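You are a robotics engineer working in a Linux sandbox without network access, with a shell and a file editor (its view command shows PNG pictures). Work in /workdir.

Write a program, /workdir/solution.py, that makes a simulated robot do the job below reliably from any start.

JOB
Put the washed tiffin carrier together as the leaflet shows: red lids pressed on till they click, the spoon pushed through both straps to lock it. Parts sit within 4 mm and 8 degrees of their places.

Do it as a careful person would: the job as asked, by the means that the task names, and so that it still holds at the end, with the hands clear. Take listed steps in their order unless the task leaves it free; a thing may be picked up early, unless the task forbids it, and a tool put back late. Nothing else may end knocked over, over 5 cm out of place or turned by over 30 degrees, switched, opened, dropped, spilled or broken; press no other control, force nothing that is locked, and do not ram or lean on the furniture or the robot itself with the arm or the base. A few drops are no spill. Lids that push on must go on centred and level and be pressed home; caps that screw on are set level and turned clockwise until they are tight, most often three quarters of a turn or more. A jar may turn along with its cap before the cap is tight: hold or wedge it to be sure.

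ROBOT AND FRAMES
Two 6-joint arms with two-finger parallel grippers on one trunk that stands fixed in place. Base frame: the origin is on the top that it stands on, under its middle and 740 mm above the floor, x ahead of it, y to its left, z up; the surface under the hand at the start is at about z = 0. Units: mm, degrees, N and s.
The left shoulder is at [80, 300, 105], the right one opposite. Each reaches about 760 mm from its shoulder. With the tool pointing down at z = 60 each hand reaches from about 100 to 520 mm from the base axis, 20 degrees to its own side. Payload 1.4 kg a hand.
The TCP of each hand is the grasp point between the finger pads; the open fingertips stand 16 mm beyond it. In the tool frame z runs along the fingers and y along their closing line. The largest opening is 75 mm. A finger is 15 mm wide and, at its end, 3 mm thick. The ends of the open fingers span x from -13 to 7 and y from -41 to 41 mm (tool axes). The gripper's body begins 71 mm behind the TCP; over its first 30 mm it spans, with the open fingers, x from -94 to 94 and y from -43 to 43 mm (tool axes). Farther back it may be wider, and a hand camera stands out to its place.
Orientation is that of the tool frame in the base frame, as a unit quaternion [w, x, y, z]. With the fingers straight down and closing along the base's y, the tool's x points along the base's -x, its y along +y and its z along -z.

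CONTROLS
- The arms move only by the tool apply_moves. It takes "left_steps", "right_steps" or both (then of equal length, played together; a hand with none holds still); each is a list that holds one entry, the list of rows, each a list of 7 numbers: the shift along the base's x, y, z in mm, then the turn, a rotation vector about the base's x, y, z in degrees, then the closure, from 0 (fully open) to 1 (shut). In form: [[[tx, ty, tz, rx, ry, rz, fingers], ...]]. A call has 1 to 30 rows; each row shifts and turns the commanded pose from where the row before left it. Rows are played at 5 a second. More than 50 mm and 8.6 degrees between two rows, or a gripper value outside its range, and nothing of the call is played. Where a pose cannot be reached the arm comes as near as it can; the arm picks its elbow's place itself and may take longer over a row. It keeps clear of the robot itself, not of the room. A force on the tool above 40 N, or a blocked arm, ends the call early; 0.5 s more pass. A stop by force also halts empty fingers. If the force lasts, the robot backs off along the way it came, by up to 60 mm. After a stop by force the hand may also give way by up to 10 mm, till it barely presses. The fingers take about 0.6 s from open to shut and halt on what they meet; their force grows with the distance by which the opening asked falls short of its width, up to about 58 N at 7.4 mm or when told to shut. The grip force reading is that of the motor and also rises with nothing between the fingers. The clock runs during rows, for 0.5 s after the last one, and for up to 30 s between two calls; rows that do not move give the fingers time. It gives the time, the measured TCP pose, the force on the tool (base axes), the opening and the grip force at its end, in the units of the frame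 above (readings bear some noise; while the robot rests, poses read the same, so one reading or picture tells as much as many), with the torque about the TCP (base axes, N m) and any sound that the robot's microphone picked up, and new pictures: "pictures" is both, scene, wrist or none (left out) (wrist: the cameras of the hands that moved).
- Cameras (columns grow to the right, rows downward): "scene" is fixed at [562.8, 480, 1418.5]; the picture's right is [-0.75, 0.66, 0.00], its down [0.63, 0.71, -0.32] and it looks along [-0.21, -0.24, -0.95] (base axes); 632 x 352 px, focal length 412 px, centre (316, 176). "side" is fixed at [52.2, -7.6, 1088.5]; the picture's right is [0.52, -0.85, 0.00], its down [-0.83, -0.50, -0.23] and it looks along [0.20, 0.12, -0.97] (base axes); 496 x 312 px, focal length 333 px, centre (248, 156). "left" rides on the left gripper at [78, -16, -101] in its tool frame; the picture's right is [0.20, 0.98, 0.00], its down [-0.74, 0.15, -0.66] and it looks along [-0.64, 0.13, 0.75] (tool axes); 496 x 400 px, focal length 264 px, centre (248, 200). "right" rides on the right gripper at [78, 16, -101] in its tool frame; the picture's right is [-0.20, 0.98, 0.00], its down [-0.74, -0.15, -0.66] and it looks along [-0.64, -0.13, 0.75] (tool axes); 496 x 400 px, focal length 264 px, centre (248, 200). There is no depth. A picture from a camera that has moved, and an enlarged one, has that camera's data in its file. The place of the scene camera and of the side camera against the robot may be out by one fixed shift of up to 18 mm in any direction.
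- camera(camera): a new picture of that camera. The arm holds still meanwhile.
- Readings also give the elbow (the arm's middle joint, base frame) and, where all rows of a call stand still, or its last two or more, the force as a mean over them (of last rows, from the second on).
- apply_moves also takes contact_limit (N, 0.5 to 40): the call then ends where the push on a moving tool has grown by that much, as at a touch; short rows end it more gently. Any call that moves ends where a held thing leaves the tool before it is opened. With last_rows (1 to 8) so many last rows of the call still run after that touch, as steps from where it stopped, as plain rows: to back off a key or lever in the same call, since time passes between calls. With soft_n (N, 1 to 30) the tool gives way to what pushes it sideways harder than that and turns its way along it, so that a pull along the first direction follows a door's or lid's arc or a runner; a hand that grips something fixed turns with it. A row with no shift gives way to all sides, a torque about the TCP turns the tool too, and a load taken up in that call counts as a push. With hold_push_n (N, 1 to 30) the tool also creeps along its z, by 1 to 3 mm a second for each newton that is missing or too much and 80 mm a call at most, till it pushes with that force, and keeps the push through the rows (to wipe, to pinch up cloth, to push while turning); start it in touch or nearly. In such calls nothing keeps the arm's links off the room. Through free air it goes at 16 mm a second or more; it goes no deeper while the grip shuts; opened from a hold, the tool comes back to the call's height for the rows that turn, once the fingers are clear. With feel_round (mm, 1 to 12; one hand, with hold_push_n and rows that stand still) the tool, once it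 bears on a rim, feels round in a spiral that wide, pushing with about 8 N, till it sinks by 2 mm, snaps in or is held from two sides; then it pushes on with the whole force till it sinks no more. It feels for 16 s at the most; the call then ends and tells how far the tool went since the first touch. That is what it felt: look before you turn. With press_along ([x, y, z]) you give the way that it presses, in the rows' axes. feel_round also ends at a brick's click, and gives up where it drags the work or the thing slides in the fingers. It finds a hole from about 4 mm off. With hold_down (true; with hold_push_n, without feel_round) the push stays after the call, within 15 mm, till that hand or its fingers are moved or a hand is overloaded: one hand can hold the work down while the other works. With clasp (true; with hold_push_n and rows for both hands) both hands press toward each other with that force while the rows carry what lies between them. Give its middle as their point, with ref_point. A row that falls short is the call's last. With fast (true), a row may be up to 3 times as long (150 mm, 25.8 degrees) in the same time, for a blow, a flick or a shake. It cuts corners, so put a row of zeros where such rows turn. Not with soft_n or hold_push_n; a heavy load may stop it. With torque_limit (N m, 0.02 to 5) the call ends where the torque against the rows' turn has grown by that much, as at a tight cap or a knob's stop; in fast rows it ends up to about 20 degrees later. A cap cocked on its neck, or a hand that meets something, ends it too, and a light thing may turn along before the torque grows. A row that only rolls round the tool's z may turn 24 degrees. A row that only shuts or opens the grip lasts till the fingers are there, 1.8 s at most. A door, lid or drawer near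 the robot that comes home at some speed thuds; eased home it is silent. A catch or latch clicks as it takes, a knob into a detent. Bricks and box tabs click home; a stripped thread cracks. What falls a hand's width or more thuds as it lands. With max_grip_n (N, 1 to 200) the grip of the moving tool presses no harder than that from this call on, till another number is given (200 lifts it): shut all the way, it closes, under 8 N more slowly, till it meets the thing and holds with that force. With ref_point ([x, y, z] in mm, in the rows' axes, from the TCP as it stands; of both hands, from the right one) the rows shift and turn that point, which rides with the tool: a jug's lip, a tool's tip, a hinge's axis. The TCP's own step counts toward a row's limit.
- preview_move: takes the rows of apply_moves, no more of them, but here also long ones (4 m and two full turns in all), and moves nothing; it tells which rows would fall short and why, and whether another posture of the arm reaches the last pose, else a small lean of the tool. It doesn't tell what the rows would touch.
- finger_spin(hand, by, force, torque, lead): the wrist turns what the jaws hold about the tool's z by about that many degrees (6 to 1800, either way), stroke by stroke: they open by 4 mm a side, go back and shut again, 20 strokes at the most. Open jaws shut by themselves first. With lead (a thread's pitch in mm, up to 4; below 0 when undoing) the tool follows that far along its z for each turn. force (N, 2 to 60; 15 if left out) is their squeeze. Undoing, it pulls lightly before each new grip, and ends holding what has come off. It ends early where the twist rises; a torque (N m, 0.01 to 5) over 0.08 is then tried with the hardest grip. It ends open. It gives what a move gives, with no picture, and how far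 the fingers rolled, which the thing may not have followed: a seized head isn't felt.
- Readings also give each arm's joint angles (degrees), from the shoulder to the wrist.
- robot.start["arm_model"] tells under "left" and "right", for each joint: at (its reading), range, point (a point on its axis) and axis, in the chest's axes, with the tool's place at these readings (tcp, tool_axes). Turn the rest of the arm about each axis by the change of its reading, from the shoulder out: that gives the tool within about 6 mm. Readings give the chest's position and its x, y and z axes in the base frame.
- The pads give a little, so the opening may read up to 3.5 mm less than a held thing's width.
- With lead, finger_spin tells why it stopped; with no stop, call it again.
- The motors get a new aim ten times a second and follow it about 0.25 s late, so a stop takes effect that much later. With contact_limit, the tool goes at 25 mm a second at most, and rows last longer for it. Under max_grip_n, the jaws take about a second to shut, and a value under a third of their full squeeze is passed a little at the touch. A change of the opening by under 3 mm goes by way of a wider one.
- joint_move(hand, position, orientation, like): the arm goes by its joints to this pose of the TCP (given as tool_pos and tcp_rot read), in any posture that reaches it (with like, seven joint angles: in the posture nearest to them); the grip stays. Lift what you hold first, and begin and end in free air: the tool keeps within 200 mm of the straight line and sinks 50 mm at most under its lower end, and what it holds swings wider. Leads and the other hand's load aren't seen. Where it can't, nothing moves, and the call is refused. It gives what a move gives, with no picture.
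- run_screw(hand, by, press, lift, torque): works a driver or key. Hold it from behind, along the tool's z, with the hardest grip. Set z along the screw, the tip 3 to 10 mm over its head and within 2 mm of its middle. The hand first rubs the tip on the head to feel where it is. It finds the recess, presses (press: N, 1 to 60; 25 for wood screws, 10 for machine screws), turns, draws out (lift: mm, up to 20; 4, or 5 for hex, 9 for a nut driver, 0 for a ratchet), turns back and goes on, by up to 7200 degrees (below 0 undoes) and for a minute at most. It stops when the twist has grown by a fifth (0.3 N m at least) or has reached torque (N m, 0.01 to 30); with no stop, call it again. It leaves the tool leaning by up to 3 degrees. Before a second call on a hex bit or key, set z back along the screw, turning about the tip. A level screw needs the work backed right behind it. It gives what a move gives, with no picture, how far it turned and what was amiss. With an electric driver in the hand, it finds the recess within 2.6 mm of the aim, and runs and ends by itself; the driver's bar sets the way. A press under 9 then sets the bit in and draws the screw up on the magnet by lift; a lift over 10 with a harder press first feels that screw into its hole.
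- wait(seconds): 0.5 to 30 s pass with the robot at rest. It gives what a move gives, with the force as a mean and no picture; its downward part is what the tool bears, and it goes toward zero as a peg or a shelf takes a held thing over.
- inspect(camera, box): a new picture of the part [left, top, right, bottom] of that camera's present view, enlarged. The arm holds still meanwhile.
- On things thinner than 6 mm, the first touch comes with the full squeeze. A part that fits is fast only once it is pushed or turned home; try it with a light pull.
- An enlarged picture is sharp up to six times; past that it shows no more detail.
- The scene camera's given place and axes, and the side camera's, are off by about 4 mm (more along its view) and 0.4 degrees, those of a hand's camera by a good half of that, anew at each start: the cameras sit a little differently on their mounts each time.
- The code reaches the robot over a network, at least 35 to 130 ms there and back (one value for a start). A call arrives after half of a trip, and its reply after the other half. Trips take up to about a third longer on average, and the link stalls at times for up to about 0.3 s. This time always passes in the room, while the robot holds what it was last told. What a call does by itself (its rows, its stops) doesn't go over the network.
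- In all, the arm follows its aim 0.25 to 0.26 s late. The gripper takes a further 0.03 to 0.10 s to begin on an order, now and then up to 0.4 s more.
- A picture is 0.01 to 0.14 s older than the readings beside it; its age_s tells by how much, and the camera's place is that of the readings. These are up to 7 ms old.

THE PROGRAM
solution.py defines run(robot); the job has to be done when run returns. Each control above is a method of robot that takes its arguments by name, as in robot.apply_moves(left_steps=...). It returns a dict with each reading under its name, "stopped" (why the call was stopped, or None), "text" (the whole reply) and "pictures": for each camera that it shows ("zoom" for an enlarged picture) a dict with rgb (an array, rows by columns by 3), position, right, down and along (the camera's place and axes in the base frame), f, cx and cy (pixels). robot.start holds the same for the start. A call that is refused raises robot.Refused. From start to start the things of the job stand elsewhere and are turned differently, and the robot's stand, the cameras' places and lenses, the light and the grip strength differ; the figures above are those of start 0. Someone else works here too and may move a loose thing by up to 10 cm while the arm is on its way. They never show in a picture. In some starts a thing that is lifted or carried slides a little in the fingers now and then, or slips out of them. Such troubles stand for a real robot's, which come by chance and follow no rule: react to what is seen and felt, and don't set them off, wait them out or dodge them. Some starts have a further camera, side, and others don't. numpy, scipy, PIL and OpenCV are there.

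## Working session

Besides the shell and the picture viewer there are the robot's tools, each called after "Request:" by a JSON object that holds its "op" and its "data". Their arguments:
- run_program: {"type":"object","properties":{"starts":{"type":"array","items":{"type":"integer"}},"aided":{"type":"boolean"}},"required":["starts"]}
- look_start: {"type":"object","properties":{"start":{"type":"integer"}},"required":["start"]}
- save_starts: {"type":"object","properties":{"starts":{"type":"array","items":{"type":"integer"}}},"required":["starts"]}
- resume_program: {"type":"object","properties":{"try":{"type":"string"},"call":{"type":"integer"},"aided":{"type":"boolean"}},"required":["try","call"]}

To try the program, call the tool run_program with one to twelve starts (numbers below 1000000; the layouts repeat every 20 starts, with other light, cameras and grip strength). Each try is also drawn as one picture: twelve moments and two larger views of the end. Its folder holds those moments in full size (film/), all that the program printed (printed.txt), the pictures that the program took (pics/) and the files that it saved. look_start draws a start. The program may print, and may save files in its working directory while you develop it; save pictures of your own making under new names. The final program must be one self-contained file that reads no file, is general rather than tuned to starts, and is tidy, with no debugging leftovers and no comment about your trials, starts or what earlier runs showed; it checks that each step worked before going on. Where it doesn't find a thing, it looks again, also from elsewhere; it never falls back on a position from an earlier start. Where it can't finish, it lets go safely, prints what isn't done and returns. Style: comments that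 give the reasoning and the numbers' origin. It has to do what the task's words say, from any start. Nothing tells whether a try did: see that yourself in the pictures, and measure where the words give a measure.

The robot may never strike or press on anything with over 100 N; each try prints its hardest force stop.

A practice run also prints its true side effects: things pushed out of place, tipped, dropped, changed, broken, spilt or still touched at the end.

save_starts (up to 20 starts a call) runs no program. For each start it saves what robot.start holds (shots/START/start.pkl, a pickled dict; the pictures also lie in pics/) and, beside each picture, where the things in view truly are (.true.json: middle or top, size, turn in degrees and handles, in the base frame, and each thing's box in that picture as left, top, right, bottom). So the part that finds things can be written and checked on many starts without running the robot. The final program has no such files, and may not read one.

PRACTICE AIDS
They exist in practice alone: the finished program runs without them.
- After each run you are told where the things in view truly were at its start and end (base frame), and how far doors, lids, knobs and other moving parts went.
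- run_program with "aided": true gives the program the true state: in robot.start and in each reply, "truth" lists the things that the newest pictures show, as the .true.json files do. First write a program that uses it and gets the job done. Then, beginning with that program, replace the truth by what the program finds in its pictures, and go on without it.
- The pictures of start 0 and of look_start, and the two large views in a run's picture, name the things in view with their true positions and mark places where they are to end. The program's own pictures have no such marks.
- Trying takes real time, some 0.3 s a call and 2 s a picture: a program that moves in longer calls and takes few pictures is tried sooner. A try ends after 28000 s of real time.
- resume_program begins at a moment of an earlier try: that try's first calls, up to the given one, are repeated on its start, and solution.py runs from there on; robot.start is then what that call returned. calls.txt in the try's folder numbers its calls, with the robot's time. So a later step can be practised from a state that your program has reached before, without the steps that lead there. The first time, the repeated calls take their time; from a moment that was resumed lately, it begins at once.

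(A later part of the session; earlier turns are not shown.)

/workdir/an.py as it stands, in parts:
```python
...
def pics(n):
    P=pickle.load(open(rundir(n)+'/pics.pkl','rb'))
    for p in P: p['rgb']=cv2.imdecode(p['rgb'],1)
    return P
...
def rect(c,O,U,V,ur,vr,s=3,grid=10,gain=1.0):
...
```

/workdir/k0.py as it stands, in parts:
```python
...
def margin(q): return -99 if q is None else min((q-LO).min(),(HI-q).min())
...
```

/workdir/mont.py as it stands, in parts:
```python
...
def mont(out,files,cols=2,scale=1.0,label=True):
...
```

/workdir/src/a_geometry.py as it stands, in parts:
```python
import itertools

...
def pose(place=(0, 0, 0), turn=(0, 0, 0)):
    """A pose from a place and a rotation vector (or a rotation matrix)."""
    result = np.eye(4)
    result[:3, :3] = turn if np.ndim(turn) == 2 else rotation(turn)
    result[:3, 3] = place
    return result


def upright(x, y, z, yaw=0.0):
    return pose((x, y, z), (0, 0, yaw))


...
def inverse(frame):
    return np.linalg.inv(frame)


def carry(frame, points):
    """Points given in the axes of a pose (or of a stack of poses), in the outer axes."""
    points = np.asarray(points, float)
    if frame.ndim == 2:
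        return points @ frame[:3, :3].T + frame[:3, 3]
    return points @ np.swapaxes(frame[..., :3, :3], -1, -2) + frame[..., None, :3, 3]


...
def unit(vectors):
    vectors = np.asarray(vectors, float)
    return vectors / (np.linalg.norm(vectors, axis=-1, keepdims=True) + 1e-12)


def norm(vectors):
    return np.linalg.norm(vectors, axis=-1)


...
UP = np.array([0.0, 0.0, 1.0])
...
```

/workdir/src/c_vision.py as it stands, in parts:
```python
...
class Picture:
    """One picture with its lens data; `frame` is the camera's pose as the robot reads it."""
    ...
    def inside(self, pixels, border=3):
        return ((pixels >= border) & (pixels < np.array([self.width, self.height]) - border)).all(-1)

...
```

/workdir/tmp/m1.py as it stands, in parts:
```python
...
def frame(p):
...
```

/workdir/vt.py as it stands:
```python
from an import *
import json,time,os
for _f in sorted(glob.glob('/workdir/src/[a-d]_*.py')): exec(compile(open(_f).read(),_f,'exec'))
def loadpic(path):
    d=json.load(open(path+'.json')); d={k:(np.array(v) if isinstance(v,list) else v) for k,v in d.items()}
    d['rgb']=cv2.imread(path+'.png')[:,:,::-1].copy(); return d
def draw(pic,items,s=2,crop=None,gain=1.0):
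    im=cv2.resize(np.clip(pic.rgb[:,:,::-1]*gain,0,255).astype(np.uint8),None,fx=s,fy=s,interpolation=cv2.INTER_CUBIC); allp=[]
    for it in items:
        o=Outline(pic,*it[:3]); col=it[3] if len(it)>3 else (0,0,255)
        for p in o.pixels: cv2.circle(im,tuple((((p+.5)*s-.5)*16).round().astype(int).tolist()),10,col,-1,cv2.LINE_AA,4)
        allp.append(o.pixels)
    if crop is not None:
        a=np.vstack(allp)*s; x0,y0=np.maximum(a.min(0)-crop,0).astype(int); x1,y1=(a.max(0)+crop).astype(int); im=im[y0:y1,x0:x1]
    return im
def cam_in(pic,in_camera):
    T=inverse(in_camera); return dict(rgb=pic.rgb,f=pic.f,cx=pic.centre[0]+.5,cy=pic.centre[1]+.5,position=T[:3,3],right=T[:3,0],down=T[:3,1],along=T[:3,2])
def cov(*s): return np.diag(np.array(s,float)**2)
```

```bash
cd /workdir && for f in tmp/m1.py tmp/m2.py tmp/m3.py tmp/m4.py tmp/m6.py tmp/f6.py meas.py; do echo "#### $f"; cat $f; done; python3 - <<'E'
import json
d=json.load(open('shots/0/pics/'+sorted(__import__('os').listdir('shots/0/pics'))[0]))
print(sorted(__import__('os').listdir('shots/0/pics')))
import glob
t=json.load(open(glob.glob('shots/0/pics/*scene*.true.json')[0]))
print(json.dumps(t)[:5000])
E
```

```text
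#### tmp/m1.py
import sys; sys.path.insert(0,'/workdir')
from meas import *
P=[Picture(p) for p in pics(6)]
def frame(p):
    s=Shape().circle(p['ro'],p['h'],'ring',spacing=4*p['ro']/60).circle(p['ri'],p['h'],'ring',spacing=4*p['ri']/60).circle(p['ro'],0,'foot',spacing=4*p['ro']/60).solid(Tube(p['ro']-.4,0,p['h']-.2,floor=True))
    w,t,a,b=p['w'],p['tipw'],p['w0'],p['w1']
    for sx in (-1,1):
        for x in (p['xi'],p['xo']):
            x*=sx
            for sy in (-1,1):
                s.line((x,sy*w,p['h']),(x,sy*w,p['sh']),label='strap',spacing=(p['sh']-p['h'])/60).line((x,sy*w,p['sh']),(x,sy*t,184),label='tip',spacing=np.hypot(184-p['sh'],w-t)/6)
                s.line((x,sy*p['ww'],a),(x,sy*p['ww'],b),label='win',spacing=(b-a)/6)
            s.line((x,-t,184),(x,t,184),label='tip',spacing=t/4)
            for z in (a,b): s.line((x,-p['ww'],z),(x,p['ww'],z),label='win',spacing=p['ww']/4)
        xs=(sx*p['xi'],sx*p['xo'])
        s.solid(Hull(corners(xs,(-w,w),(0,a)),-.1),Hull(corners(xs,(-w,-p['ww']),(a,b)),-.1),Hull(corners(xs,(w,p['ww']),(a,b)),-.1),Hull(np.vstack([corners(xs,(-w,w),(b,p['sh'])),corners(xs,(-t,t),(184,))]),-.1))
    return s
p=dict(ro=60.5,ri=57.5,h=7,w=10,tipw=5,w0=167,w1=174,ww=5.5,xi=65,xo=68,sh=176)
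W=upright(350,150,0,-90); views=[]
for grp in ([0,1,2,3,4],[5,6,7,8],[9,10,11]):
    f=fit_pose(P[grp[0]],frame(p),inverse(P[grp[0]].frame)@W,cov(12,12,12,3,3,3)); print(f.support,step_between(inverse(P[grp[0]].frame)@W,f.in_camera))
    views.append([f.in_camera,[P[i] for i in grp]])
p=joint_fit(views,frame,p,1,iters=(2,1.5,1.2,1,.7,.7,.5,.5,.5),fixed=("xo","ro","ri"));p=joint_fit(views,frame,p,1,iters=(.5,.5,.5,.5))
ims=[draw(pic,[(frame(p),T)],1) for T,ps in views for pic in ps]
mont('tmp/a.png',ims,4,.9); pickle.dump([v[0] for v in views],open('tmp/fv.pkl','wb'))
r=[]
r.append(rect(cam_in(P[1],views[0][0]),(68,0,0),(0,1,0),(0,0,-1),(-16,16),(-188,-160),16,2))
r.append(rect(cam_in(P[4],views[0][0]),(68,0,0),(0,1,0),(0,0,-1),(-16,16),(-22,6),16,2,1.5))
r.append(rect(cam_in(P[7],views[1][0]),(0,0,0),(.87,-.5,0),(0,0,-1),(-75,75),(-22,30),4,5))
mont('tmp/a.png',r[:2]+[draw(P[4],[(frame(p),views[0][0])],1),draw(P[8],[(frame(p),views[1][0])],1),draw(P[7],[(frame(p),views[1][0])],1),draw(P[10],[(frame(p),views[2][0])],1)],3,1)
#### tmp/m2.py
import sys; sys.path.insert(0,'/workdir')
from meas import *
P=[Picture(p) for p in pics(6)]
def handle(p):
    s=Shape(); t=p['t']; L=75.5; w=16
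    for sy in (-1,1):
        for z in (0,t): s.line((-L,sy*w,z),(L,sy*w,z),label='plate')
    for sx in (-1,1):
        for z in (0,t): s.line((sx*L,-w,z),(sx*L,w,z),label='plate',spacing=2)
        a,b,sw=sx*p['s0'],sx*p['s1'],p['sw']
        s.line((a,-sw,t),(a,sw,t),label='slot',spacing=sw/6).line((b,-sw,t),(b,sw,t),label='slot',spacing=sw/6)
        for sy in (-1,1):
            s.line((a,sy*sw,t),(b,sy*sw,t),label='slot',spacing=abs(a-b)/4)
            s.flank((sx*p['lx'],sy*p['ly'],t),(sx*p['lx'],sy*p['ly'],p['lz']),2,'leg',2).flank((sx*p['lx'],sy*p['ly'],p['lz']),(sx*p['lx2'],sy*2,48),2,'leg',2)
    s.flank((-p['bl'],0,48),(p['bl'],0,48),8,'bar')
    s.solid(Hull(corners((-L,L),(-w,w),(0,t)),-.1),Placed(Tube(7.6,-p['bl'],p['bl'],True,True),pose((0,0,48),(0,90,0))))
    return s
p=dict(t=3,s0=63.5,s1=69.5,sw=11.5,lx=50,ly=12,lz=20,lx2=45,bl=50)
W=upright(340,-287,4,0); views=[]
fv=pickle.load(open('tmp/fv.pkl','rb'))
for grp in ([17,16,18],[20,19,21,22],[24,23,25]):
    f=fit_pose(P[grp[0]],handle(p),inverse(P[grp[0]].frame)@W,cov(10,10,10,3,3,3)); print(f.support,step_between(inverse(P[grp[0]].frame)@W,f.in_camera))
    views.append([f.in_camera,[P[i] for i in grp]])
p=joint_fit(views,handle,p,1,iters=(2,1.5,1.2,1,.7,.7,.5),fixed=('lx','ly','lz','lx2','bl'))
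ims=[draw(pic,[(handle(p),T)],1) for T,ps in views for pic in ps if pic.f>300]
ims.append(rect(cam_in(P[25],views[2][0]),(0,0,p['t']),(1,0,0),(0,-1,0),(-82,-40),(-18,18),11,2))
ims.append(rect(cam_in(P[18],views[0][0]),(0,12,0),(1,0,0),(0,0,-1),(-80,-10),(-56,4),6.6,5))
mont('tmp/a.png',ims,3,1); pickle.dump([v[0] for v in views],open('tmp/hv.pkl','wb'))
#### tmp/m3.py
import sys; sys.path.insert(0,'/workdir')
from meas import *
P=[Picture(p) for p in pics(6)]
ims=[]
def C(s,r,z,l,n=60,at=(0,0)): return s.circle(r,z,l,spacing=2*np.pi*r/(n+.5),at=at)
def do(make,p,W,groups,fixed=(),sig=1,c=(10,10,10,3,3,3),show=True):
    views=[]
    for grp in groups:
        f=fit_pose(P[grp[0]],make(p),inverse(P[grp[0]].frame)@W,cov(*c)); print(round(f.support,2),step_between(inverse(P[grp[0]].frame)@W,f.in_camera))
        views.append([f.in_camera,[P[i] for i in grp]])
    p=joint_fit(views,make,p,sig,iters=(2,1.5,1.2,1,.7,.7,.5),fixed=fixed)
    if show: ims.extend(draw(pic,[(make(p),T)],1) for T,ps in views for pic in ps if pic.f>300)
    return views
def flat(p):
    s=Shape(); C(s,55.5,p['t'],'a',120); C(s,55.5,0,'a',120); C(s,p['r'],p['k1'],'k',30); C(s,p['r'],p['k0'],'k',30)
    return s.flank((0,0,4),(0,0,12),p['r'],'k',1).solid(Tube(55.2,0,p['t']-.2,roof=True),Tube(p['r']-.3,p['k0'],p['k1']-.1,roof=True))
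v=do(flat,dict(t=2,r=7,k1=12.5,k0=3.5),upright(468,-25,4),[[32,31,33]])
d=unit(inverse(v[0][0])[:3,3]*[1,1,0]); ims.append(rect(cam_in(P[33],v[0][0]),(0,0,0),np.cross(UP,d),(0,0,-1),(-16,16),(-20,6),15,2))
def knob(p):
    s=Shape(); C(s,60.5,p['t'],'a',120); C(s,60.5,p['b'],'a',120); C(s,p['r'],p['k1'],'k',40); C(s,p['r'],p['k0'],'k',40)
    return s.flank((0,0,9),(0,0,19),p['r'],'k',1).solid(Tube(60.2,p['b'],p['t']-.2,roof=True),Tube(p['r']-.3,p['k0'],p['k1']-.1,roof=True))
v=do(knob,dict(t=8,b=5,r=14,k1=20,k0=9),upright(450,490,4),[[44,43,45],[49]],fixed=('t',))
def div(p):
    s=Shape().block((-52,52),(-1.5,1.5),(0,28),'a',shortest=2).include(Shape().block((-46,46),(-1.5,1.5),(0,28),'a'),upright(0,-50,0))
    return s
v=do(div,dict(),upright(495,-180,4,-90),[[28,27],[30,29]])
ims.append(rect(cam_in(P[28],v[0][0]),(0,-51.5,0),(1,0,0),(0,0,-1),(-52,52),(-40,20),4.7,5))
ims.append(rect(cam_in(P[30],v[1][0]),(0,-1.5,0),(1,0,0),(0,0,-1),(-26,26),(-32,8),9.4,2))
ims.append(rect(cam_in(P[30],v[1][0]),(0,-50,10),(1,0,0),(0,-1,0),(-26,26),(-20,20),9.4,2))
mont('tmp/a.png',ims,4,.9)
#### tmp/m4.py
exec(open('/workdir/tmp/m3.py').read().split('def flat')[0])
def pot(p):
    s=Shape(); C(s,22.5,30,'a',60); C(s,p['ri'],30,'a',60); C(s,p['rb'],p['zb'],'a',60); C(s,p['ri'],p['fl'],'a',60)
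    return s.flank((0,0,2),(0,0,29),22.5,'k',2).solid(Tube(22.1,2.5,29.8,floor=True))
v=do(pot,dict(ri=21,rb=22.5,zb=1,fl=2),upright(318,-228,4),[[22,19,20,21],[24,23,26]],c=(8,8,8,2,2,2))
def lid(p):
    s=Shape(); C(s,p['r'],10.5,'a',60); C(s,p['rb'],0,'a',60)
    return s.flank((0,0,1),(0,0,10),26,'k',2).solid(Tube(25.5,0,10.3,roof=True))
v=do(lid,dict(r=25.7,rb=26),upright(337,-80,4),[[35,34]],c=(8,8,8,2,2,2))
d=unit(inverse(v[0][0])[:3,3]*[1,1,0]); ims.append(rect(cam_in(P[35],v[0][0]),(0,0,0),np.cross(UP,d),(0,0,-1),(-30,30),(-24,14),8,2,1.5))
# spoon: use the camera error from the neighbouring fits
def spoon(p):
    s=Shape()
    for sy in (-1,1): s.line((-96,sy*4.7,4),(20,sy*4.7,4),(60,sy*3,4),label='a').line((-96,sy*4.7,4),(-100.5,sy*2,4),label='a',spacing=1)
    a=np.linspace(0,2*np.pi,40); s.line(*np.stack([80.5+20*np.cos(a),13.5*np.sin(a),6+0*a],1),label='b')
    return s
v=do(spoon,{},upright(235,-90,11,-90),[[12,13,14,15]],c=(10,10,10,2,2,3))
r=[rect(cam_in(P[i],v[0][0]),(0,0,4),(1,0,0),(0,-1,0),ur,(-25,25),9,5) for i,ur in ((15,(-105,-25)),(14,(-25,30)),(13,(30,105)))]
mont('tmp/a.png',ims,4,.9); cv2.imwrite('tmp/b.png',np.hstack(r))
#### tmp/m6.py
exec(open('/workdir/tmp/m3.py').read().split('def flat')[0])
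def deep(p):
    s=Shape(); H=57
    C(s,60,H,'rim',120); C(s,p['ri'],H,'rim',120); C(s,p['rf'],p['zf'],'floor',100)
    s.solid(Tube(59.6,5,H-.15,floor=False),Tube(p['ri']+.3,2,H-.15,floor=True))
    for sx in (-1,1):
        for sy in (-1,1):
            s.block((sx*58.5,sx*73),(sy*p['p0'],sy*p['p1']),(H-p['pb'],H-p['pt']),'lug',spacing=1.513)
    return s
v=do(deep,dict(ri=57.4,rf=55,zf=3,p0=12.3,p1=14.7,pb=14,pt=6),upright(450,330,4,-50),[[47,46],[49,48]],c=(10,10,10,3,3,3),fixed=('pb','pt','p0','p1'))
pickle.dump([x[0] for x in v],open('tmp/dv.pkl','wb'))
def groove(r0,r1,g,t,z0,z1,yaw):
    s=Shape()
    for sy in (-1,1): s.block((r0,57),(sy*g,sy*(g+t)),(z0,z1),'g',spacing=1,shortest=1)
    return Shape().include(s,upright(0,0,0,yaw))
G=Shape()
for yaw in (0,180): G.include(groove(45,53,2.3,2,3,37,yaw))
for yaw in (90,270): G.include(groove(39.5,47,2.3,2,3,37,yaw))
big=[]
for i,k in ((47,0),(49,1)):
    big.append(draw(P[i],[(G,v[k][0],[(Tube(58,5,57),v[k][0])])],2,gain=1.3))
mont('tmp/a.png',big+[cv2.resize(P[i].rgb[:,:,::-1],None,fx=2,fy=2,interpolation=cv2.INTER_CUBIC) for i in (47,49)],2,.95)
#### tmp/f6.py
exec(open('/workdir/tmp/f5.py').read().split('P=[Picture')[0])
from scipy.spatial import cKDTree
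def L(s,pts,n,label):
    for a,b,k in zip(pts,pts[1:],n): s.line(a,b,label=label,spacing=norm(np.subtract(a,b))/k)
def make(p,w):
    S=Shape()
    for s,k in ((-1,'a'),(1,'b')):
        f=lambda x,t,z:(x,s*(w/2+t),z)
        L(S,[f(p['x0'],0,p['z0']),f(p['x0'],p['t0'],p['z0'])],[2],'tip')
        L(S,[f(p['x0'],p['t0'],p['z0']),f(p['x1'],p['t1'],p['z1']),f(p['x2'+k],p['t2'+k],p['z2'+k])],[10,16],'out')
        L(S,[f(p['x2'+k],p['t2'+k],p['z2'+k]-2),f(p['x3'+k],p['t3'+k],-64 if k=='a' else -71)],[4 if k=='a' else 8],'out')
        if s*(w/2)*s>25 or (s==1 and w>8):
            L(S,[f(p['x0']-1,0,p['z0']),f(p['qx1'],0,p['qz1']),f(p['qx2'],p['qt2'],-4),f(p['qx3'],p['qt3'],-22),f(p['qx4'],p['qt4'],-36)],[4,5,7,5],'in')
    if w>70:
        L(S,[(p['cx'],w/2-30,p['cz']),(p['cx'],w/2-18,p['cz'])],[8],'car')
        L(S,[(p['rx'],-22,p['rz']),(p['rx'],-4,p['rz'])],[8],'rail')
    return S
p=dict(x0=6.5,z0=13.5,t0=2,x1=7,t1=7.2,z1=-15.5,x2a=6,t2a=25.4,z2a=-56.6,x3a=6,t3a=25.4,x2b=6,t2b=24.2,z2b=-52,x3b=6,t3b=24.2,qx1=-5,qz1=12,qx2=-17,qx3=-31,qx4=-41,cx=8,cz=-65.5,rx=1,rz=-73,qt2=.5,qt3=1,qt4=1.5)
def flip(d,h): return Picture(dict(d,rgb=d['rgb'][:,::-1]) if h=='right' else d)
views={}
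for st in range(20):
    S=pickle.load(open(f'shots/{st}/start.pkl','rb'))
    for h in ('left','right'): views[st,h]=[inverse(mount(1)),[(flip(S['pictures'][h],h),75.)]]
for st in (13,6):
    for d in [pics((7,st))[i] for i in (0,1,2,3,5,6,7,8)]: views[st,d['cam']][1].append((flip(d,d['cam']),d['read'][d['cam']+'_grip_width']))
M0=inverse(mount(1)); SG=np.array([1.5,1.5,3,.25,.25,.25])
# mount error is about the camera's own origin
B=np.stack([step_between(M0,inverse(nudged(mount(1),e*1e-3)))/1e-3 for e in np.eye(6)],1); C0=B@np.diag(SG**2)@B.T
for k,v in views.items():
    f=fit_pose(v[1][0][0],make(p,75),M0,C0); v[0]=f.in_camera
names=list(p); n=len(names); p0=dict(p); V=len(views)
for sigma in (2,2,1.5,1,1)+(.7,)*14:
    H=np.zeros((n+6*V,)*2); g=np.zeros(n+6*V); cache={}; sup=[]
    for vi,(T,ps) in enumerate(views.values()):
        sl=slice(n+6*vi,n+6*vi+6)
        for pic,w in ps:
            if w not in cache:
                sh=make(p,w); cache[w]=sh,[(make(dict(p,**{k:p[k]+1e-3}),w).points-sh.points)/1e-3 for k in names],cKDTree(sh.points)
            sh,D,tree=cache[w]; o=Outline(pic,sh,T); idx=tree.query(o.points)[1]
            J=np.zeros((o.count,n+6*V)); J[:,sl]=o.across
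            for j in range(n): J[:,j]=(o.across[:,:3]*D[j][idx]).sum(1)
            off,cl=o.edges_nearby(pic,3*sigma+1); l=cl*np.exp(-.5*(off/sigma)**2); l/=l.sum(1,keepdims=True)+.12
            wt=l.sum(1); H+=4*(J.T*wt)@J; g+=4*J.T@(l*off).sum(1); sup.append(wt.mean())
        H[sl,sl]+=np.linalg.inv(C0); g[sl]-=np.linalg.inv(C0)@step_between(M0,T)
    H[:n,:n]+=np.eye(n)/4
    d=np.linalg.solve(H,g)
    for j,k in enumerate(names): p[k]+=d[j]
    for vi,v in enumerate(views.values()): v[0]=nudged(v[0],d[n+6*vi:n+6*vi+6])
C=np.linalg.inv(H)
print({k:(round(float(p[k]),2),round(float(np.sqrt(C[j,j])),2)) for j,k in enumerate(names)},np.mean(sup),np.min(sup))
E=np.array([step_between(mount(1),inverse(v[0])) for v in views.values()]); print(E[::2].mean(0),E[1::2].mean(0),E.std(0)); print(E[26:28],E[12:14])
print('tcp sd',np.sqrt(np.diag(C)[n:n+6]))
T,ps=views[13,'left']; ims=[draw(pic,[(make(p,w),T)],2,gain=1.8)[260:] for pic,w in [ps[i] for i in (1,3,4)]]; T,ps=views[5,'right']; ims+=[draw(pic,[(make(p,w),T)],2,gain=1.3)[260:] for pic,w in ps]
mont('tmp/a.png',ims,2,.95)
#### meas.py
from vt import *
from scipy.optimize import least_squares
def joint_fit(views,make,params,sig,iters=(6,4,3,2,1.5,1.2,1.0),fixed=(),verbose=True):
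    """views: list of [pose in camera,[Picture...]]; make(params)->Shape with a constant point count. Fits poses and params."""
    names=[k for k in params if k not in fixed]; p=dict(params); p0=dict(params)
    for sigma in iters:
        sh=make(p); n=len(names); V=len(views); H=np.zeros((n+6*V,)*2); g=np.zeros(n+6*V)
        D=[]
        for k in names:
            s2=make(dict(p,**{k:p[k]+1e-3}))
            D.append((s2.points-sh.points)/1e-3 if len(s2.points)==len(sh.points) else (sh.points-make(dict(p,**{k:p[k]-1e-3})).points)/1e-3)
        from scipy.spatial import cKDTree
        tree=cKDTree(sh.points); sup=[]
        for vi,(T,ps) in enumerate(views):
            for pic in ps:
                o=Outline(pic,sh,T)
                if o.count<4: continue
                dist,idx=tree.query(o.points)
                J=np.zeros((o.count,n+6*V)); J[:,n+6*vi:n+6*vi+6]=o.across
                for j in range(n): J[:,j]=(o.across[:,:3]*D[j][idx]).sum(1)*(dist<1e-6)
                s=sigma*max(1,(pic.f/264)**.6)
                off,cl=o.edges_nearby(pic,3*s+1); l=cl*np.exp(-.5*(off/s)**2); l/=l.sum(1,keepdims=True)+.12
                w=l.sum(1); H+=(J.T*w)@J; g+=J.T@(l*off).sum(1); sup.append(round(float(w.mean()),2))
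        pr=np.concatenate([[1/sig**2]*n,np.tile([1e-3]*6,V)]); 
        g[:n]-=pr[:n]*np.array([p[k]-p0[k] for k in names])
        d=np.linalg.solve(H+np.diag(pr),g)
        for j,k in enumerate(names): p[k]+=d[j]
        for vi in range(V): views[vi][0]=nudged(views[vi][0],d[n+6*vi:n+6*vi+6])
    C=np.linalg.inv(H+np.diag(pr))
    if verbose: print({k:(round(float(p[k]),2),round(float(np.sqrt(C[j,j])),2)) for j,k in enumerate(names)},sup)
    return p
def pnp(pic,pts,px,guess):
    r=least_squares(lambda x:np.r_[(pic.pixels(carry(nudged(guess,x),pts))-px).ravel(),x*.01],np.zeros(6)); return nudged(guess,r.x)
def cam_err_cov(pic,T,s=(12,12,12,3,3,3)):
    return cov(*s)
['000_left.json', '000_left.png', '000_left.true.json', '000_right.json', '000_right.png', '000_right.true.json', '000_scene.json', '000_scene.png', '000_scene.true.json', '000_side.json', '000_side.png', '000_side.true.json']
{"time_s": 0.0, "things": [{"name": "tiffin frame", "centre": [350.0, 150.0, 92.0], "size": [136.0, 121.0, 184.0], "yaw": -90.0, "tilt": 0, "foot_top_z": [0.0, 184.0], "box": [278, 170, 313, 218]}, {"name": "two-well tin", "centre": [290.0, 330.0, 28.0], "size": [146.0, 120.0, 48.0], "yaw": -50.0, "tilt": 0, "foot_top_z": [4.0, 52.0], "box": [324, 208, 365, 245]}, {"name": "pickle pot", "centre": [149.0, -2.0, 15.0], "size": [45.0, 45.0, 30.0], "yaw": -73.0, "tilt": 0, "foot_top_z": [0.0, 30.0], "box": [304, 130, 316, 144]}, {"name": "pickle pot", "centre": [112.0, -107.0, 15.0], "size": [45.0, 45.0, 30.0], "yaw": 62.0, "tilt": 0, "foot_top_z": [0.0, 30.0], "box": [293, 105, 305, 119]}, {"name": "two-well tin", "centre": [290.0, 490.0, 28.0], "size": [146.0, 120.0, 48.0], "yaw": -50.0, "tilt": 0, "foot_top_z": [4.0, 52.0], "box": [354, 243, 399, 280]}, {"name": "pickle pot", "centre":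 [374.0, -381.0, 15.0], "size": [45.0, 45.0, 30.0], "yaw": -99.0, "tilt": 0, "foot_top_z": [0.0, 30.0], "box": [197, 97, 207, 111]}, {"name": "pickle pot", "centre": [295.0, -219.0, 19.0], "size": [45.0, 45.0, 30.0], "yaw": -90.0, "tilt": 0, "foot_top_z": [4.0, 34.0], "box": [236, 113, 249, 127]}, {"name": "deep grooved tin", "centre": [450.0, 330.0, 33.0], "size": [146.0, 120.0, 57.0], "yaw": -50.0, "tilt": 0, "foot_top_z": [4.0, 61.0], "box": [289, 247, 330, 276]}, {"name": "long divider", "centre": [495.0, -180.0, 18.0], "size": [104.0, 3.0, 28.0], "yaw": -90.0, "tilt": 0, "foot_top_z": [4.0, 32.0], "box": [197, 149, 216, 172]}, {"name": "short divider", "centre": [445.0, -180.0, 18.0], "size": [92.0, 3.0, 28.0], "yaw": -90.0, "tilt": 0, "foot_top_z": [4.0, 32.0], "box": [209, 142, 226, 162]}, {"name": "flat inner lid", "centre": [468.0, -25.0, 11.0], "size": [111.0, 111.0, 14.0], "yaw": -90.0, "tilt": 0, "foot_top_z": [4.0, 18.0], "box": [224, 173, 255, 202]}, {"name": "black-knobbed lid", "centre": [450.0, 490.0, 15.0], "size": [121.0, 121.0, 21.0], "yaw": -90.0, "tilt": 0, "foot_top_z": [4.0, 25.0], "box": [322, 276, 358, 315]}, {"name": "carrying handle", "centre": [340.0, -287.0, 32.0], "size": [151.0, 32.0, 56.0], "yaw": 0.0, "tilt": 0, "foot_top_z": [4.0, 60.0], "box": [204, 102, 241, 132]}, {"name": "locking spoon", "centre": [235.0, -90.0, 14.0], "size": [201.0, 27.0, 6.0], "yaw": -90.0, "tilt": 0, "foot_top_z": [11.0, 17.0], "box": [259, 115, 295, 153]}, {"name": "pickle pot lid", "centre": [368.0, 15.0, 9.0], "size": [52.0, 52.0, 10.0], "yaw": -90.0, "tilt": 0, "foot_top_z": [4.0, 15.0], "box": [260, 170, 275, 185]}, {"name": "pickle pot lid", "centre": [309.0, -64.0, 9.0], "size": [52.0, 52.0, 10.0], "yaw": 92.0, "tilt": 0, "foot_top_z": [4.0, 15.0], "box":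 [259, 145, 273, 159]}]}
```

View /workdir/start0/pics/000_scene.png

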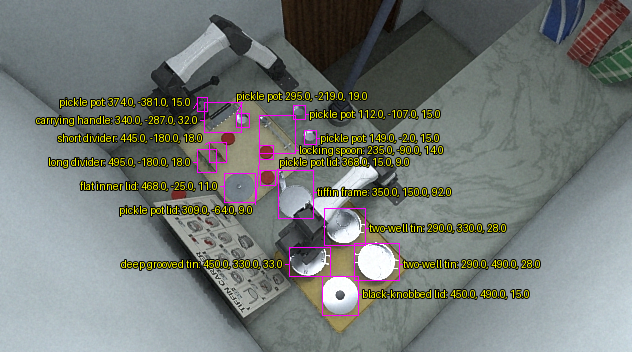

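```bash
cd /workdir && cat explib.py e4.py; ls runs runs/006*; ls runs/006*/pics | head -80
```

```text
import pickle, cv2, time
class Ex:
    def __init__(s,robot):
        s.r=robot; s.last=robot.start; s.log=[]; s.n=0; s.pics=[]; s.tag=''
        s.cmd={h:(np.array(s.last[h+'_tool_pos']),from_quat(s.last[h+'_tcp_rot'])) for h in SIDE}
        s.grip={h:0.0 for h in SIDE}
    def call(s,name,**k):
        r=getattr(s.r,name)(**k); s.n+=1
        if 'left_tool_pos' in r: s.last=r
        s.log.append((s.n,name,k,{a:b for a,b in r.items() if a!='pictures'},{h:s.cmd[h] for h in SIDE}))
        return r
    def pose(s,h): return np.array(s.last[h+'_tool_pos']),from_quat(s.last[h+'_tcp_rot'])
    def go(s,h,p,R=None,grip=None,step=30,still=0,**k):
        p0,R0=s.cmd[h]; p=np.array(p,float); R=R0 if R is None else R
        if grip is not None: s.grip[h]=grip
        w=rotvec(R@R0.T); n=max(1,int(np.ceil(max(np.linalg.norm(p-p0)/step,np.linalg.norm(w)/7))))
        rows=[[*((p-p0)/n).tolist(),*(w/n).tolist(),s.grip[h]]]*n+[[0]*6+[s.grip[h]]]*still
        s.cmd[h]=(p,R)
        while rows:
            r=s.call('apply_moves',**{h+'_steps':[rows[:30]]},**k); rows=rows[30:]
        a,A=s.pose(h); q=ik(h,a,A)
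        if r['stopped'] or any('reach' in x for x in r): print(s.n,h,'cmd',p.round(1),'err',(a-p).round(1),rotvec(A@R.T).round(1),'F',r[h+'_contact_force'],'q',r[h+'_joint angles'],'ik',None if q is None else q.round(1)[4:],r['stopped'],[x for x in r if 'reach' in x])
        return r
    def snap(s,cam,box=None):
        r=s.call('camera',camera=cam) if box is None else s.call('inspect',camera=cam,box=[int(x) for x in box])
        p=list(r['pictures'].values())[0]; s.pics.append(dict(p,cam=cam,n=s.n,tag=s.tag,read={a:b for a,b in s.last.items() if a not in('pictures','text','arm_model')},rgb=cv2.imencode('.png',p['rgb'])[1])); return p
    def zoom_at(s,cam,P,size):
        c=s.r.start['pictures'][cam]
        if cam in SIDE:
            p,R=s.pose(cam); p0,R0=np.array(s.r.start[cam+'_tool_pos']),from_quat(s.r.start[cam+'_tcp_rot'])
            T=R@R0.T; c=dict(c,position=p+T@(c['position']-p0),right=T@c['right'],down=T@c['down'],along=T@c['along'])
        d=np.array(P)-c['position']; z=d@c['along']
        u=c['cx']+c['f']*(d@c['right'])/z; v=c['cy']+c['f']*(d@c['down'])/z; h=c['f']*size/z/2
        H,W=c['rgb'].shape[:2]
        return s.snap(cam,[max(0,u-h),max(0,v-h),min(W,u+h),min(H,v+h)])
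    def save(s): pickle.dump(s.log,open('log.pkl','wb')); pickle.dump(s.pics,open('pics.pkl','wb'))
def view_pose(cam,target,up=14):
    cam=np.array(cam,float); d=np.array(target,float)-cam
    heading=np.degrees(np.arctan2(d[1],d[0])); ang=np.degrees(np.arctan2(np.hypot(*d[:2]),-d[2]))
    R=rot([0,0,heading])@rot([0,180-(ang+up-40),0])
    return cam-R@np.array([78,0,-101.]),R
VIEWS=[
 ('right',(330,-150,150),(350,150,95),[((350,84,170),45),((350,216,170),45),((350,150,10),150),((350,84,10),60)]),
 ('right',(150,-70,130),(350,150,95),[((350,84,165),50),((350,150,10),150),((350,216,10),60)]),
 ('right',(220,-80,270),(350,150,60),[((350,150,10),150),((350,84,170),60)]),
 ('right',(130,-110,230),(235,-90,14),[((235,-150,14),100),((235,-90,14),100),((235,-30,14),100)]),
 ('right',(190,-200,90),(340,-287,30),[((340,-287,30),170),((280,-287,10),70)]),
 ('right',(300,-110,110),(340,-287,30),[((340,-287,30),170),((290,-287,25),80),((318,-228,19),70)]),
 ('right',(330,-230,240),(340,-287,30),[((340,-287,30),170),((280,-287,10),70),((318,-228,19),70)]),
 ('right',(290,-180,110),(470,-180,18),[((470,-180,18),130)]),
 ('right',(350,-180,210),(470,-180,18),[((470,-180,18),130)]),
 ('right',(290,-110,85),(468,-25,11),[((468,-25,11),130),((468,-25,11),50)]),
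 ('right',(180,-140,85),(337,-80,9),[((337,-80,9),70)]),
 ('left',(110,150,150),(350,150,95),[((350,150,10),150),((350,84,165),50),((350,216,165),50)]),
 ('left',(130,400,110),(290,330,28),[((290,330,28),160),((290,490,28),160)]),
 ('left',(270,480,120),(450,490,15),[((450,490,15),140),((450,490,15),60)]),
 ('left',(330,400,230),(450,330,30),[((450,330,30),150)]),
 ('left',(340,290,200),(450,330,30),[((450,330,30),150)]),
]
def run(robot):
    e=Ex(robot)
    try:
        for h,cam,target,zooms in VIEWS:
            p,R=view_pose(cam,target)
            a,A=e.cmd[h]
            e.go(h,[a[0],a[1],max(a[2],130)]); e.go(h,[p[0],p[1],max(p[2],130)],R); e.go(h,p,R,still=3)
            e.snap(h)
            for P,s in zooms: e.zoom_at(h,P,s*1.35)
            if cam==(180,-140,85): e.go(h,[p[0],p[1],130]); e.go(h,[350,-280,130],tool_R(0,10))
    finally: e.save()
runs:
002_start11
003_start10
004_start10
005_start0
005_start1
005_start13
005_start6
006_start13
007_start13
007_start6
008_start2

runs/006_start13:
calls.txt
film
film.png
log.pkl
pics
pics.pkl
printed.txt
solution.py
000_left.json
000_left.png
000_right.json
000_right.png
000_scene.json
000_scene.png
000_side.json
000_side.png
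005_right.json
005_right.png
006_zoom.json
006_zoom.png
007_zoom.json
007_zoom.png
008_zoom.json
008_zoom.png
009_zoom.json
009_zoom.png
013_right.json
013_right.png
014_zoom.json
014_zoom.png
015_zoom.json
015_zoom.png
016_zoom.json
016_zoom.png
021_right.json
021_right.png
022_zoom.json
022_zoom.png
023_zoom.json
023_zoom.png
028_right.json
028_right.png
029_zoom.json
029_zoom.png
030_zoom.json
030_zoom.png
031_zoom.json
031_zoom.png
036_right.json
036_right.png
037_zoom.json
037_zoom.png
038_zoom.json
038_zoom.png
043_right.json
043_right.png
044_zoom.json
044_zoom.png
045_zoom.json
045_zoom.png
046_zoom.json
046_zoom.png
051_right.json
051_right.png
052_zoom.json
052_zoom.png
053_zoom.json
053_zoom.png
054_zoom.json
054_zoom.png
059_right.json
059_right.png
060_zoom.json
060_zoom.png
065_right.json
065_right.png
066_zoom.json
066_zoom.png
070_right.json
070_right.png
072_zoom.json
072_zoom.png
073_zoom.json
073_zoom.png
077_right.json
077_right.png
078_zoom.json
078_zoom.png
```

```bash
cd /workdir && python3 - <<'E'
from vt import *
P=pics(6)
ims=[P[i]['rgb'][:,:,::-1] for i in (0,5,9,12,16,23,27,31,34,36,40,43,46,47,48,49)]
mont('tmp/a.png',ims,4,.95)
E
```

```text
(no output)
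```

View /workdir/tmp/a.png

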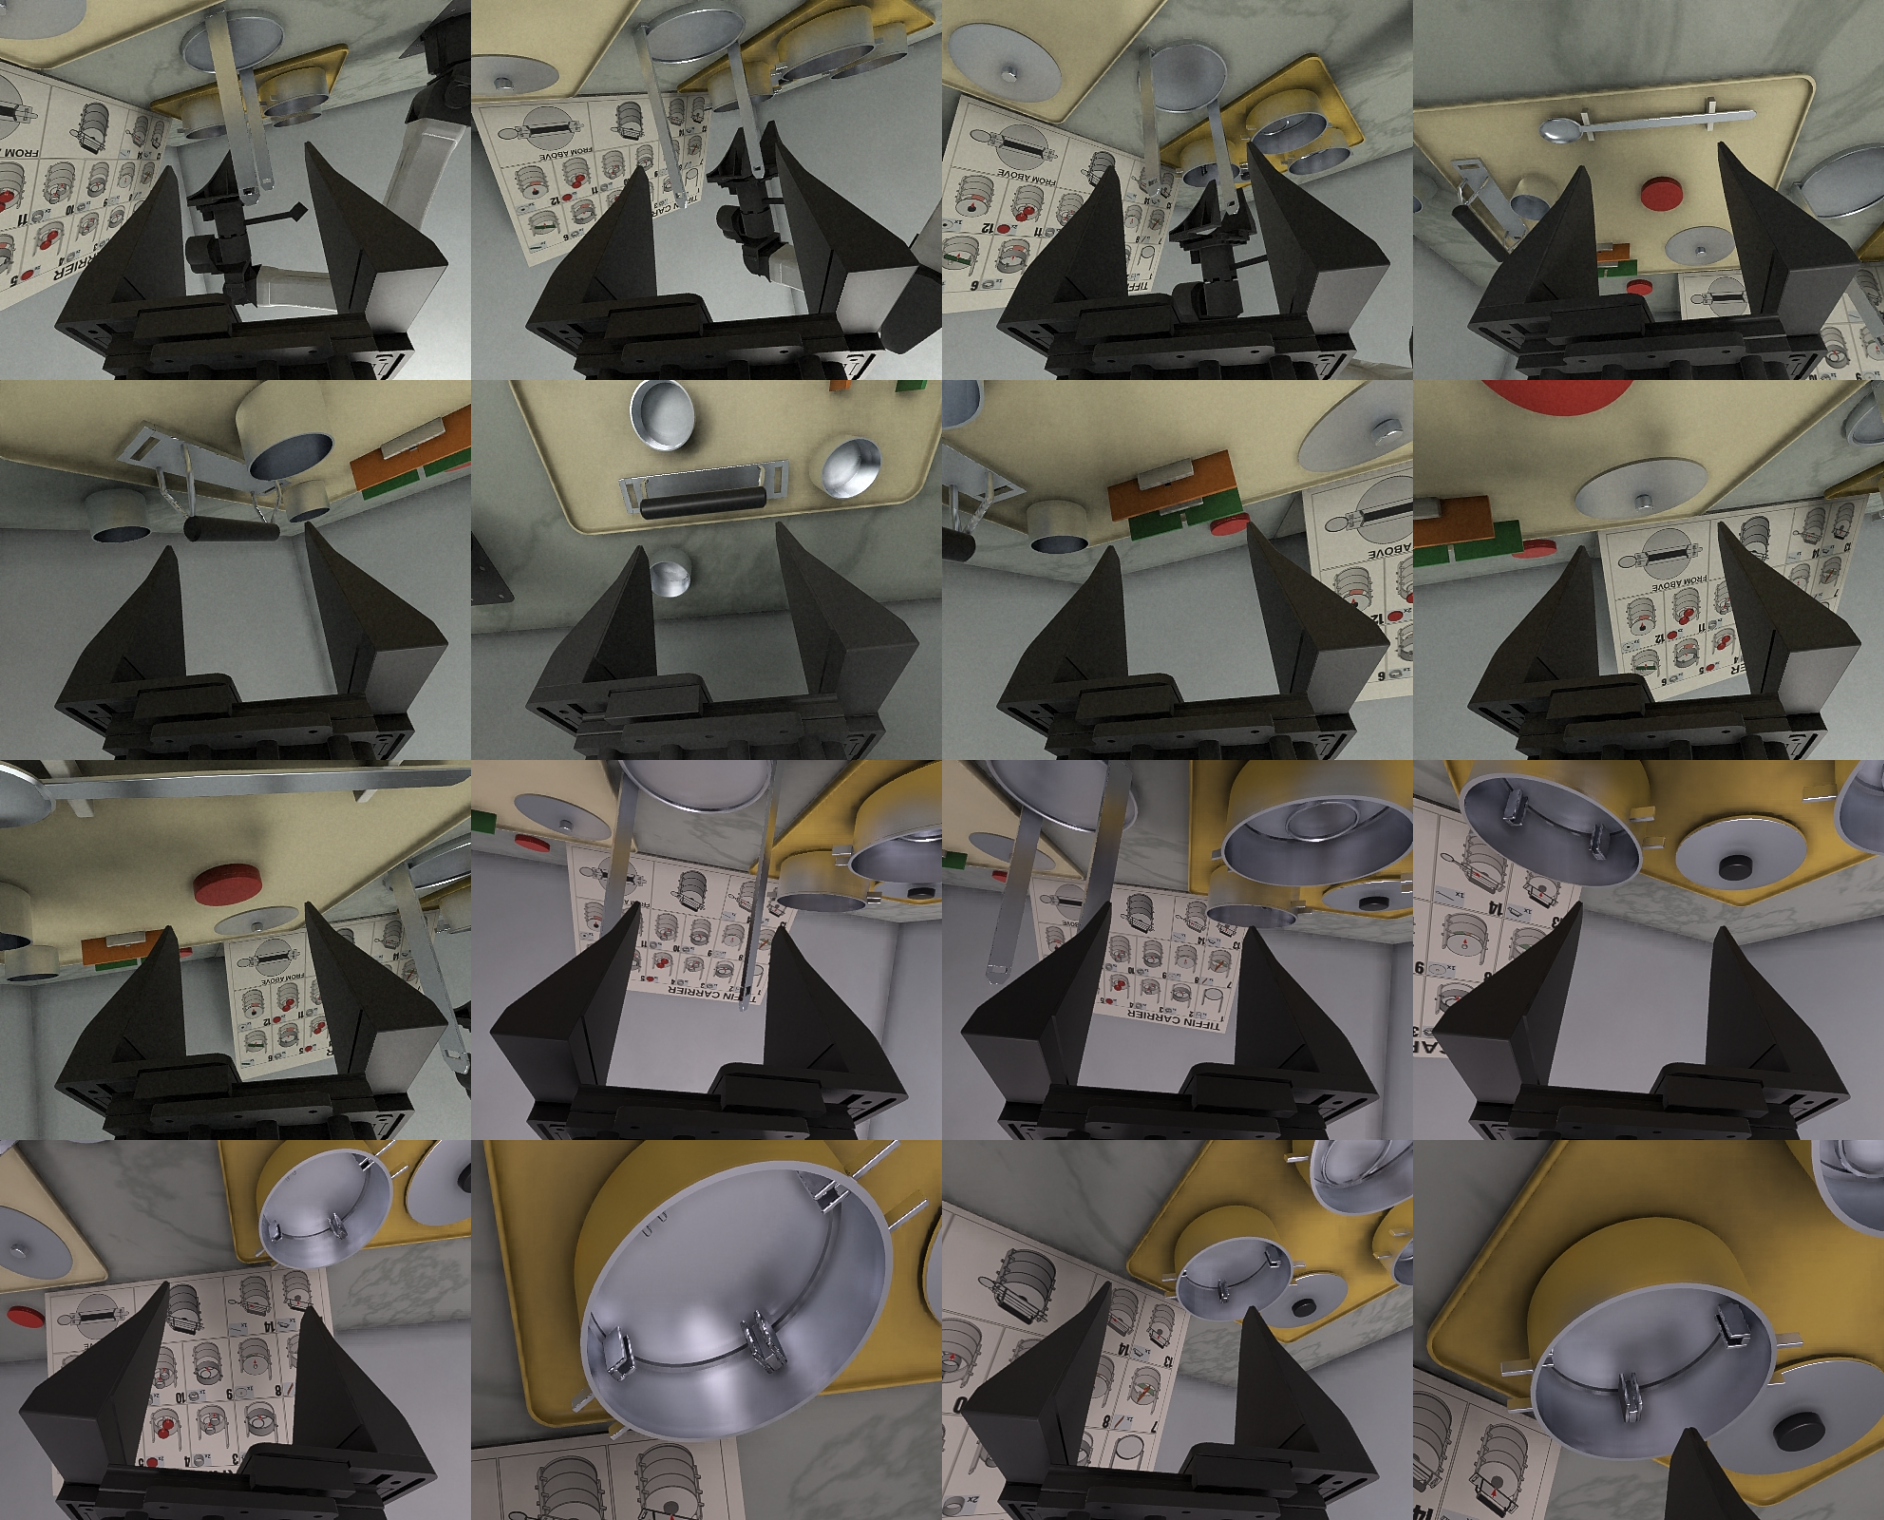

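```bash
cd /workdir && cat > src/b_shapes0.py <<'E'

# ======================================================================================
# Solids and shapes: what hides things, what a hand may bump into, which edges a part shows
# ======================================================================================


def corners(xs, ys, zs):
    return np.array(list(itertools.product(xs, ys, zs)), float)


def bounds_of(points, margin=0.0):
    return np.array([points.min(axis=0) - margin, points.max(axis=0) + margin])


def segment_gap(points, a, b):
    """Distance from points to the line from a to b."""
    share = ((points - a) * (b - a)).sum(-1) / (((b - a) ** 2).sum(-1) + 1e-9)
    return norm(points - a - np.clip(share, 0, 1)[..., None] * (b - a))


class Tube:
    """A thin upright wall, closed below if it has a floor and above if it has a roof."""

    def __init__(self, radius, low, high, floor=False, roof=False, at=(0, 0)):
        self.radius, self.low, self.high, self.at = radius, low, high, np.array([*at, 0.0])
        self.levels = [level for level, closed in ((low, floor), (high, roof)) if closed]
        self.bounds = np.array([[-radius, -radius, low], [radius, radius, high]]) + self.at

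    def distance(self, points):
        out, z = np.hypot(points[:, 0] - self.at[0], points[:, 1] - self.at[1]) - self.radius, points[:, 2]
        gap = np.hypot(out, z - np.clip(z, self.low, self.high))
        for level in self.levels:
            gap = np.minimum(gap, np.hypot(np.maximum(out, 0), z - level))
        return gap

    def hides(self, points, eye):
        start = points - self.at
        ray = unit(eye - points)
        a = (ray[:, :2] ** 2).sum(1) + 1e-9
        b = (start[:, :2] * ray[:, :2]).sum(1)
        square = b * b - a * ((start[:, :2] ** 2).sum(1) - self.radius ** 2)
        hidden = np.zeros(len(points), bool)
        length = norm(eye - points)
        for sign in (-1, 1):
            reach = (-b + sign * np.sqrt(np.maximum(square, 0))) / a
            level = start[:, 2] + reach * ray[:, 2]
            hidden |= (square > 0) & (reach > 0.3) & (reach < length) & (level > self.low) & (level < self.high)
        for level in self.levels:
            reach = (level - start[:, 2]) / np.where(np.abs(ray[:, 2]) < 1e-6, 1e-6, ray[:, 2])
            spot = start[:, :2] + reach[:, None] * ray[:, :2]
            hidden |= (reach > 0.3) & (reach < length) & (norm(spot) < self.radius)
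        return hidden


class Hull:
    """The convex solid round some corner points, grown by a margin."""

    def __init__(self, points, margin=0.0):
        planes = np.unique(ConvexHull(points).equations.round(6), axis=0)
        self.normals, self.offsets = planes[:, :3], planes[:, 3] - margin
        self.bounds = bounds_of(np.asarray(points, float), margin)

    def distance(self, points):
        """Below zero inside. Outside, the farthest face and the bounds each give a safe estimate."""
        faces = (self.normals @ points.T + self.offsets[:, None]).max(axis=0)
        return np.where(faces > 0, np.maximum(faces, norm(points - np.clip(points, *self.bounds))), faces)

    def hides(self, points, eye):
        near = points @ self.normals.T + self.offsets
        far = eye @ self.normals.T + self.offsets
        share = near / np.where(np.abs(near - far) < 1e-9, 1e-9, near - far)
        enter = np.where(near > far, share, -np.inf).max(axis=1)
        leave = np.where(near <= far, share, np.inf).min(axis=1)
        return np.maximum(enter, 0) < np.minimum(leave, 1)


class Rod:
    """A round bar with rounded ends."""

    def __init__(self, a, b, radius):
        self.a, self.b, self.radius = np.array(a, float), np.array(b, float), radius
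        self.bounds = bounds_of(np.array([self.a, self.b]), radius)

    def distance(self, points):
        return segment_gap(points, self.a, self.b) - self.radius

    def hides(self, points, eye):
        ray, axis, start = unit(eye - points), self.b - self.a, points - self.a
        square = axis - ray * (ray @ axis)[:, None]  # the part of the axis that lies across the ray
        share = np.clip((start * square).sum(1) / ((square ** 2).sum(1) + 1e-9), 0, 1)
        return segment_gap(self.a + share[:, None] * axis, points + 0.1 * self.radius * ray, eye) < self.radius


class Placed:
    """A solid that stands at a pose."""

    def __init__(self, solid, frame):
        self.inner, self.frame, self.back = solid, frame, inverse(frame)
        self.bounds = bounds_of(carry(frame, corners(*solid.bounds.T)))

    def distance(self, points):
        return self.inner.distance(carry(self.back, points))

    def hides(self, points, eye):
        return self.inner.hides(carry(self.back, points), carry(self.back, eye))


class Shape:
    """Edge points with their tangents and labels, and the solids of a part, in its own axes."""

    def __init__(self, *solids):
        self.points, self.tangents = np.zeros((0, 3)), np.zeros((0, 3))
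        self.labels = np.zeros(0, "U8")
        self.solids, self.flanks = list(solids), []

    def _add(self, points, tangents, label):
        self.points = np.vstack([self.points, points])
        self.tangents = np.vstack([self.tangents, tangents])
        self.labels = np.append(self.labels, [label] * len(points))
        return self

    def circle(self, radius, z, label, at=(0, 0), spacing=3.0):
        angle = np.linspace(0, 2 * np.pi, int(2 * np.pi * radius / spacing), endpoint=False)
        ring = np.stack([np.cos(angle), np.sin(angle), 0 * angle], axis=1)
        return self._add(ring * radius + [*at, z], np.cross(UP, ring), label)

    def line(self, *ends, label, spacing=3.0):
        for a, b in zip(np.array(ends, float), np.array(ends[1:], float)):
            count = max(1, round(norm(b - a) / spacing))
            share = (np.arange(count)[:, None] + 0.5) / count
            self._add(a + share * (b - a), np.tile(unit(b - a), (count, 1)), label)
        return self

    def block(self, xs, ys, zs, label, spacing=3.0, shortest=4.0):
        """A box with those of its edges that are long enough to be seen as lines."""
        for a, b in itertools.combinations(corners(xs, ys, zs), 2):
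            if (a != b).sum() == 1 and norm(b - a) >= shortest:
                self.line(a, b, label=label, spacing=spacing)
        return self.box(xs, ys, zs)

    def box(self, xs, ys, zs):
        """A solid box, a trifle small so that it doesn't hide the edges that lie on it."""
        return self.solid(Hull(corners(xs, ys, zs), -0.15))

    def flank(self, a, b, radius, label, spacing=3.0):
        """The two outlines of a round bar from a to b; where they lie depends on the eye."""
        self.flanks.append((np.array(a, float), np.array(b, float), radius, label, spacing))
        return self

    def solid(self, *solids):
        self.solids += solids
        return self

    def include(self, other, frame=np.eye(4)):
        """Take in the edges and solids of another shape that stands at this pose."""
        self.points = np.vstack([self.points, carry(frame, other.points)])
        self.tangents = np.vstack([self.tangents, other.tangents @ frame[:3, :3].T])
        self.labels = np.append(self.labels, other.labels)
        self.flanks += [(carry(frame, a), carry(frame, b), *rest) for a, b, *rest in other.flanks]
        return self.solid(Placed(other, frame)) if other.solids else self

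    @functools.cached_property
    def bounds(self):
        return bounds_of(np.vstack([solid.bounds for solid in self.solids]))

    def distance(self, points):
        return functools.reduce(np.minimum, (solid.distance(points) for solid in self.solids))

    def hides(self, points, eye):
        hidden = np.zeros(len(points), bool)
        for solid in self.solids:
            hidden[~hidden] = solid.hides(points[~hidden], eye)
        return hidden

    def edges_seen_from(self, eye):
        seen = Shape()._add(self.points, self.tangents, "")
        seen.labels = self.labels
        for a, b, radius, label, spacing in self.flanks:
            axis = unit(b - a)
            toward = (eye - a) - axis * ((eye - a) @ axis)
            share = radius / max(norm(toward), 1.01 * radius)
            for side in (-1, 1):
                out = radius * (share * unit(toward) + side * np.sqrt(1 - share ** 2) * np.cross(axis, unit(toward)))
                seen.line(a + out, b + out, label=label, spacing=spacing)
        keep = ~self.hides(seen.points, eye)
        return seen.points[keep], seen.tangents[keep], seen.labels[keep]


def balls_round(solid, slack):
    """Balls (x, y, z, radius) that cover a solid and stand out of it by about `slack`."""
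    axes = [np.linspace(low, high, int((high - low) / slack * 1.5) + 2) for low, high in solid.bounds.T]
    grid = np.stack(np.meshgrid(*axes), axis=-1).reshape(-1, 3)
    depth = -solid.distance(grid)
    order = np.argsort(-depth)[:(depth > -slack / 3).sum()]
    grid, depth, balls = grid[order], depth[order], []
    while len(grid):
        balls.append([*grid[0], depth[0] + slack])
        left = norm(grid - grid[0]) > depth[0] + 1.4 * slack
        grid, depth = grid[left], depth[left]
    return np.array(balls)
E
sed -i 's/^import itertools/import functools\nimport itertools/' src/a_geometry.py
python3 - <<'E'
import re
s=open('/workdir/src/a_geometry.py').read()
s=s.replace('''def norm(vectors):
    return np.linalg.norm(vectors, axis=-1)''','''def norm(vectors):
    return np.sqrt(np.einsum("...i,...i", vectors, vectors))''')
open('/workdir/src/a_geometry.py','w').write(s)
E
cat > tmp/r1.py <<'E'
import sys; sys.path.insert(0,'/workdir')
from meas import *
P=[Picture(p) for p in pics(6)]
fv=pickle.load(open('tmp/fv.pkl','rb'))
W=upright(350,150,0,-90)
ims=[]
for i,T in zip((0,5,9),fv):
    c=cam_in(P[i],T@inverse(W))
    if i==0: ims.append(rect(c,(550,0,0),(0,-1,0),(0,0,-1),(-400,100),(-420,20),1.2,20))
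    if i==9: ims.append(rect(c,(550,0,0),(0,-1,0),(0,0,-1),(-400,100),(-420,20),1.2,20))
    if i==9: ims.append(rect(c,(0,0,12),(0,-1,0),(-1,0,0),(-600,200),(-600,-180),1.2,20))
S=pickle.load(open('shots/13/start.pkl','rb'))
ims.append(rect(S['pictures']['side'],(0,0,10),(0,-1,0),(-1,0,0),(-800,500),(-800,200),.7,50))
mont('tmp/a.png',ims,2,1)
E
python3 tmp/r1.py
```

```text
(no output)
```

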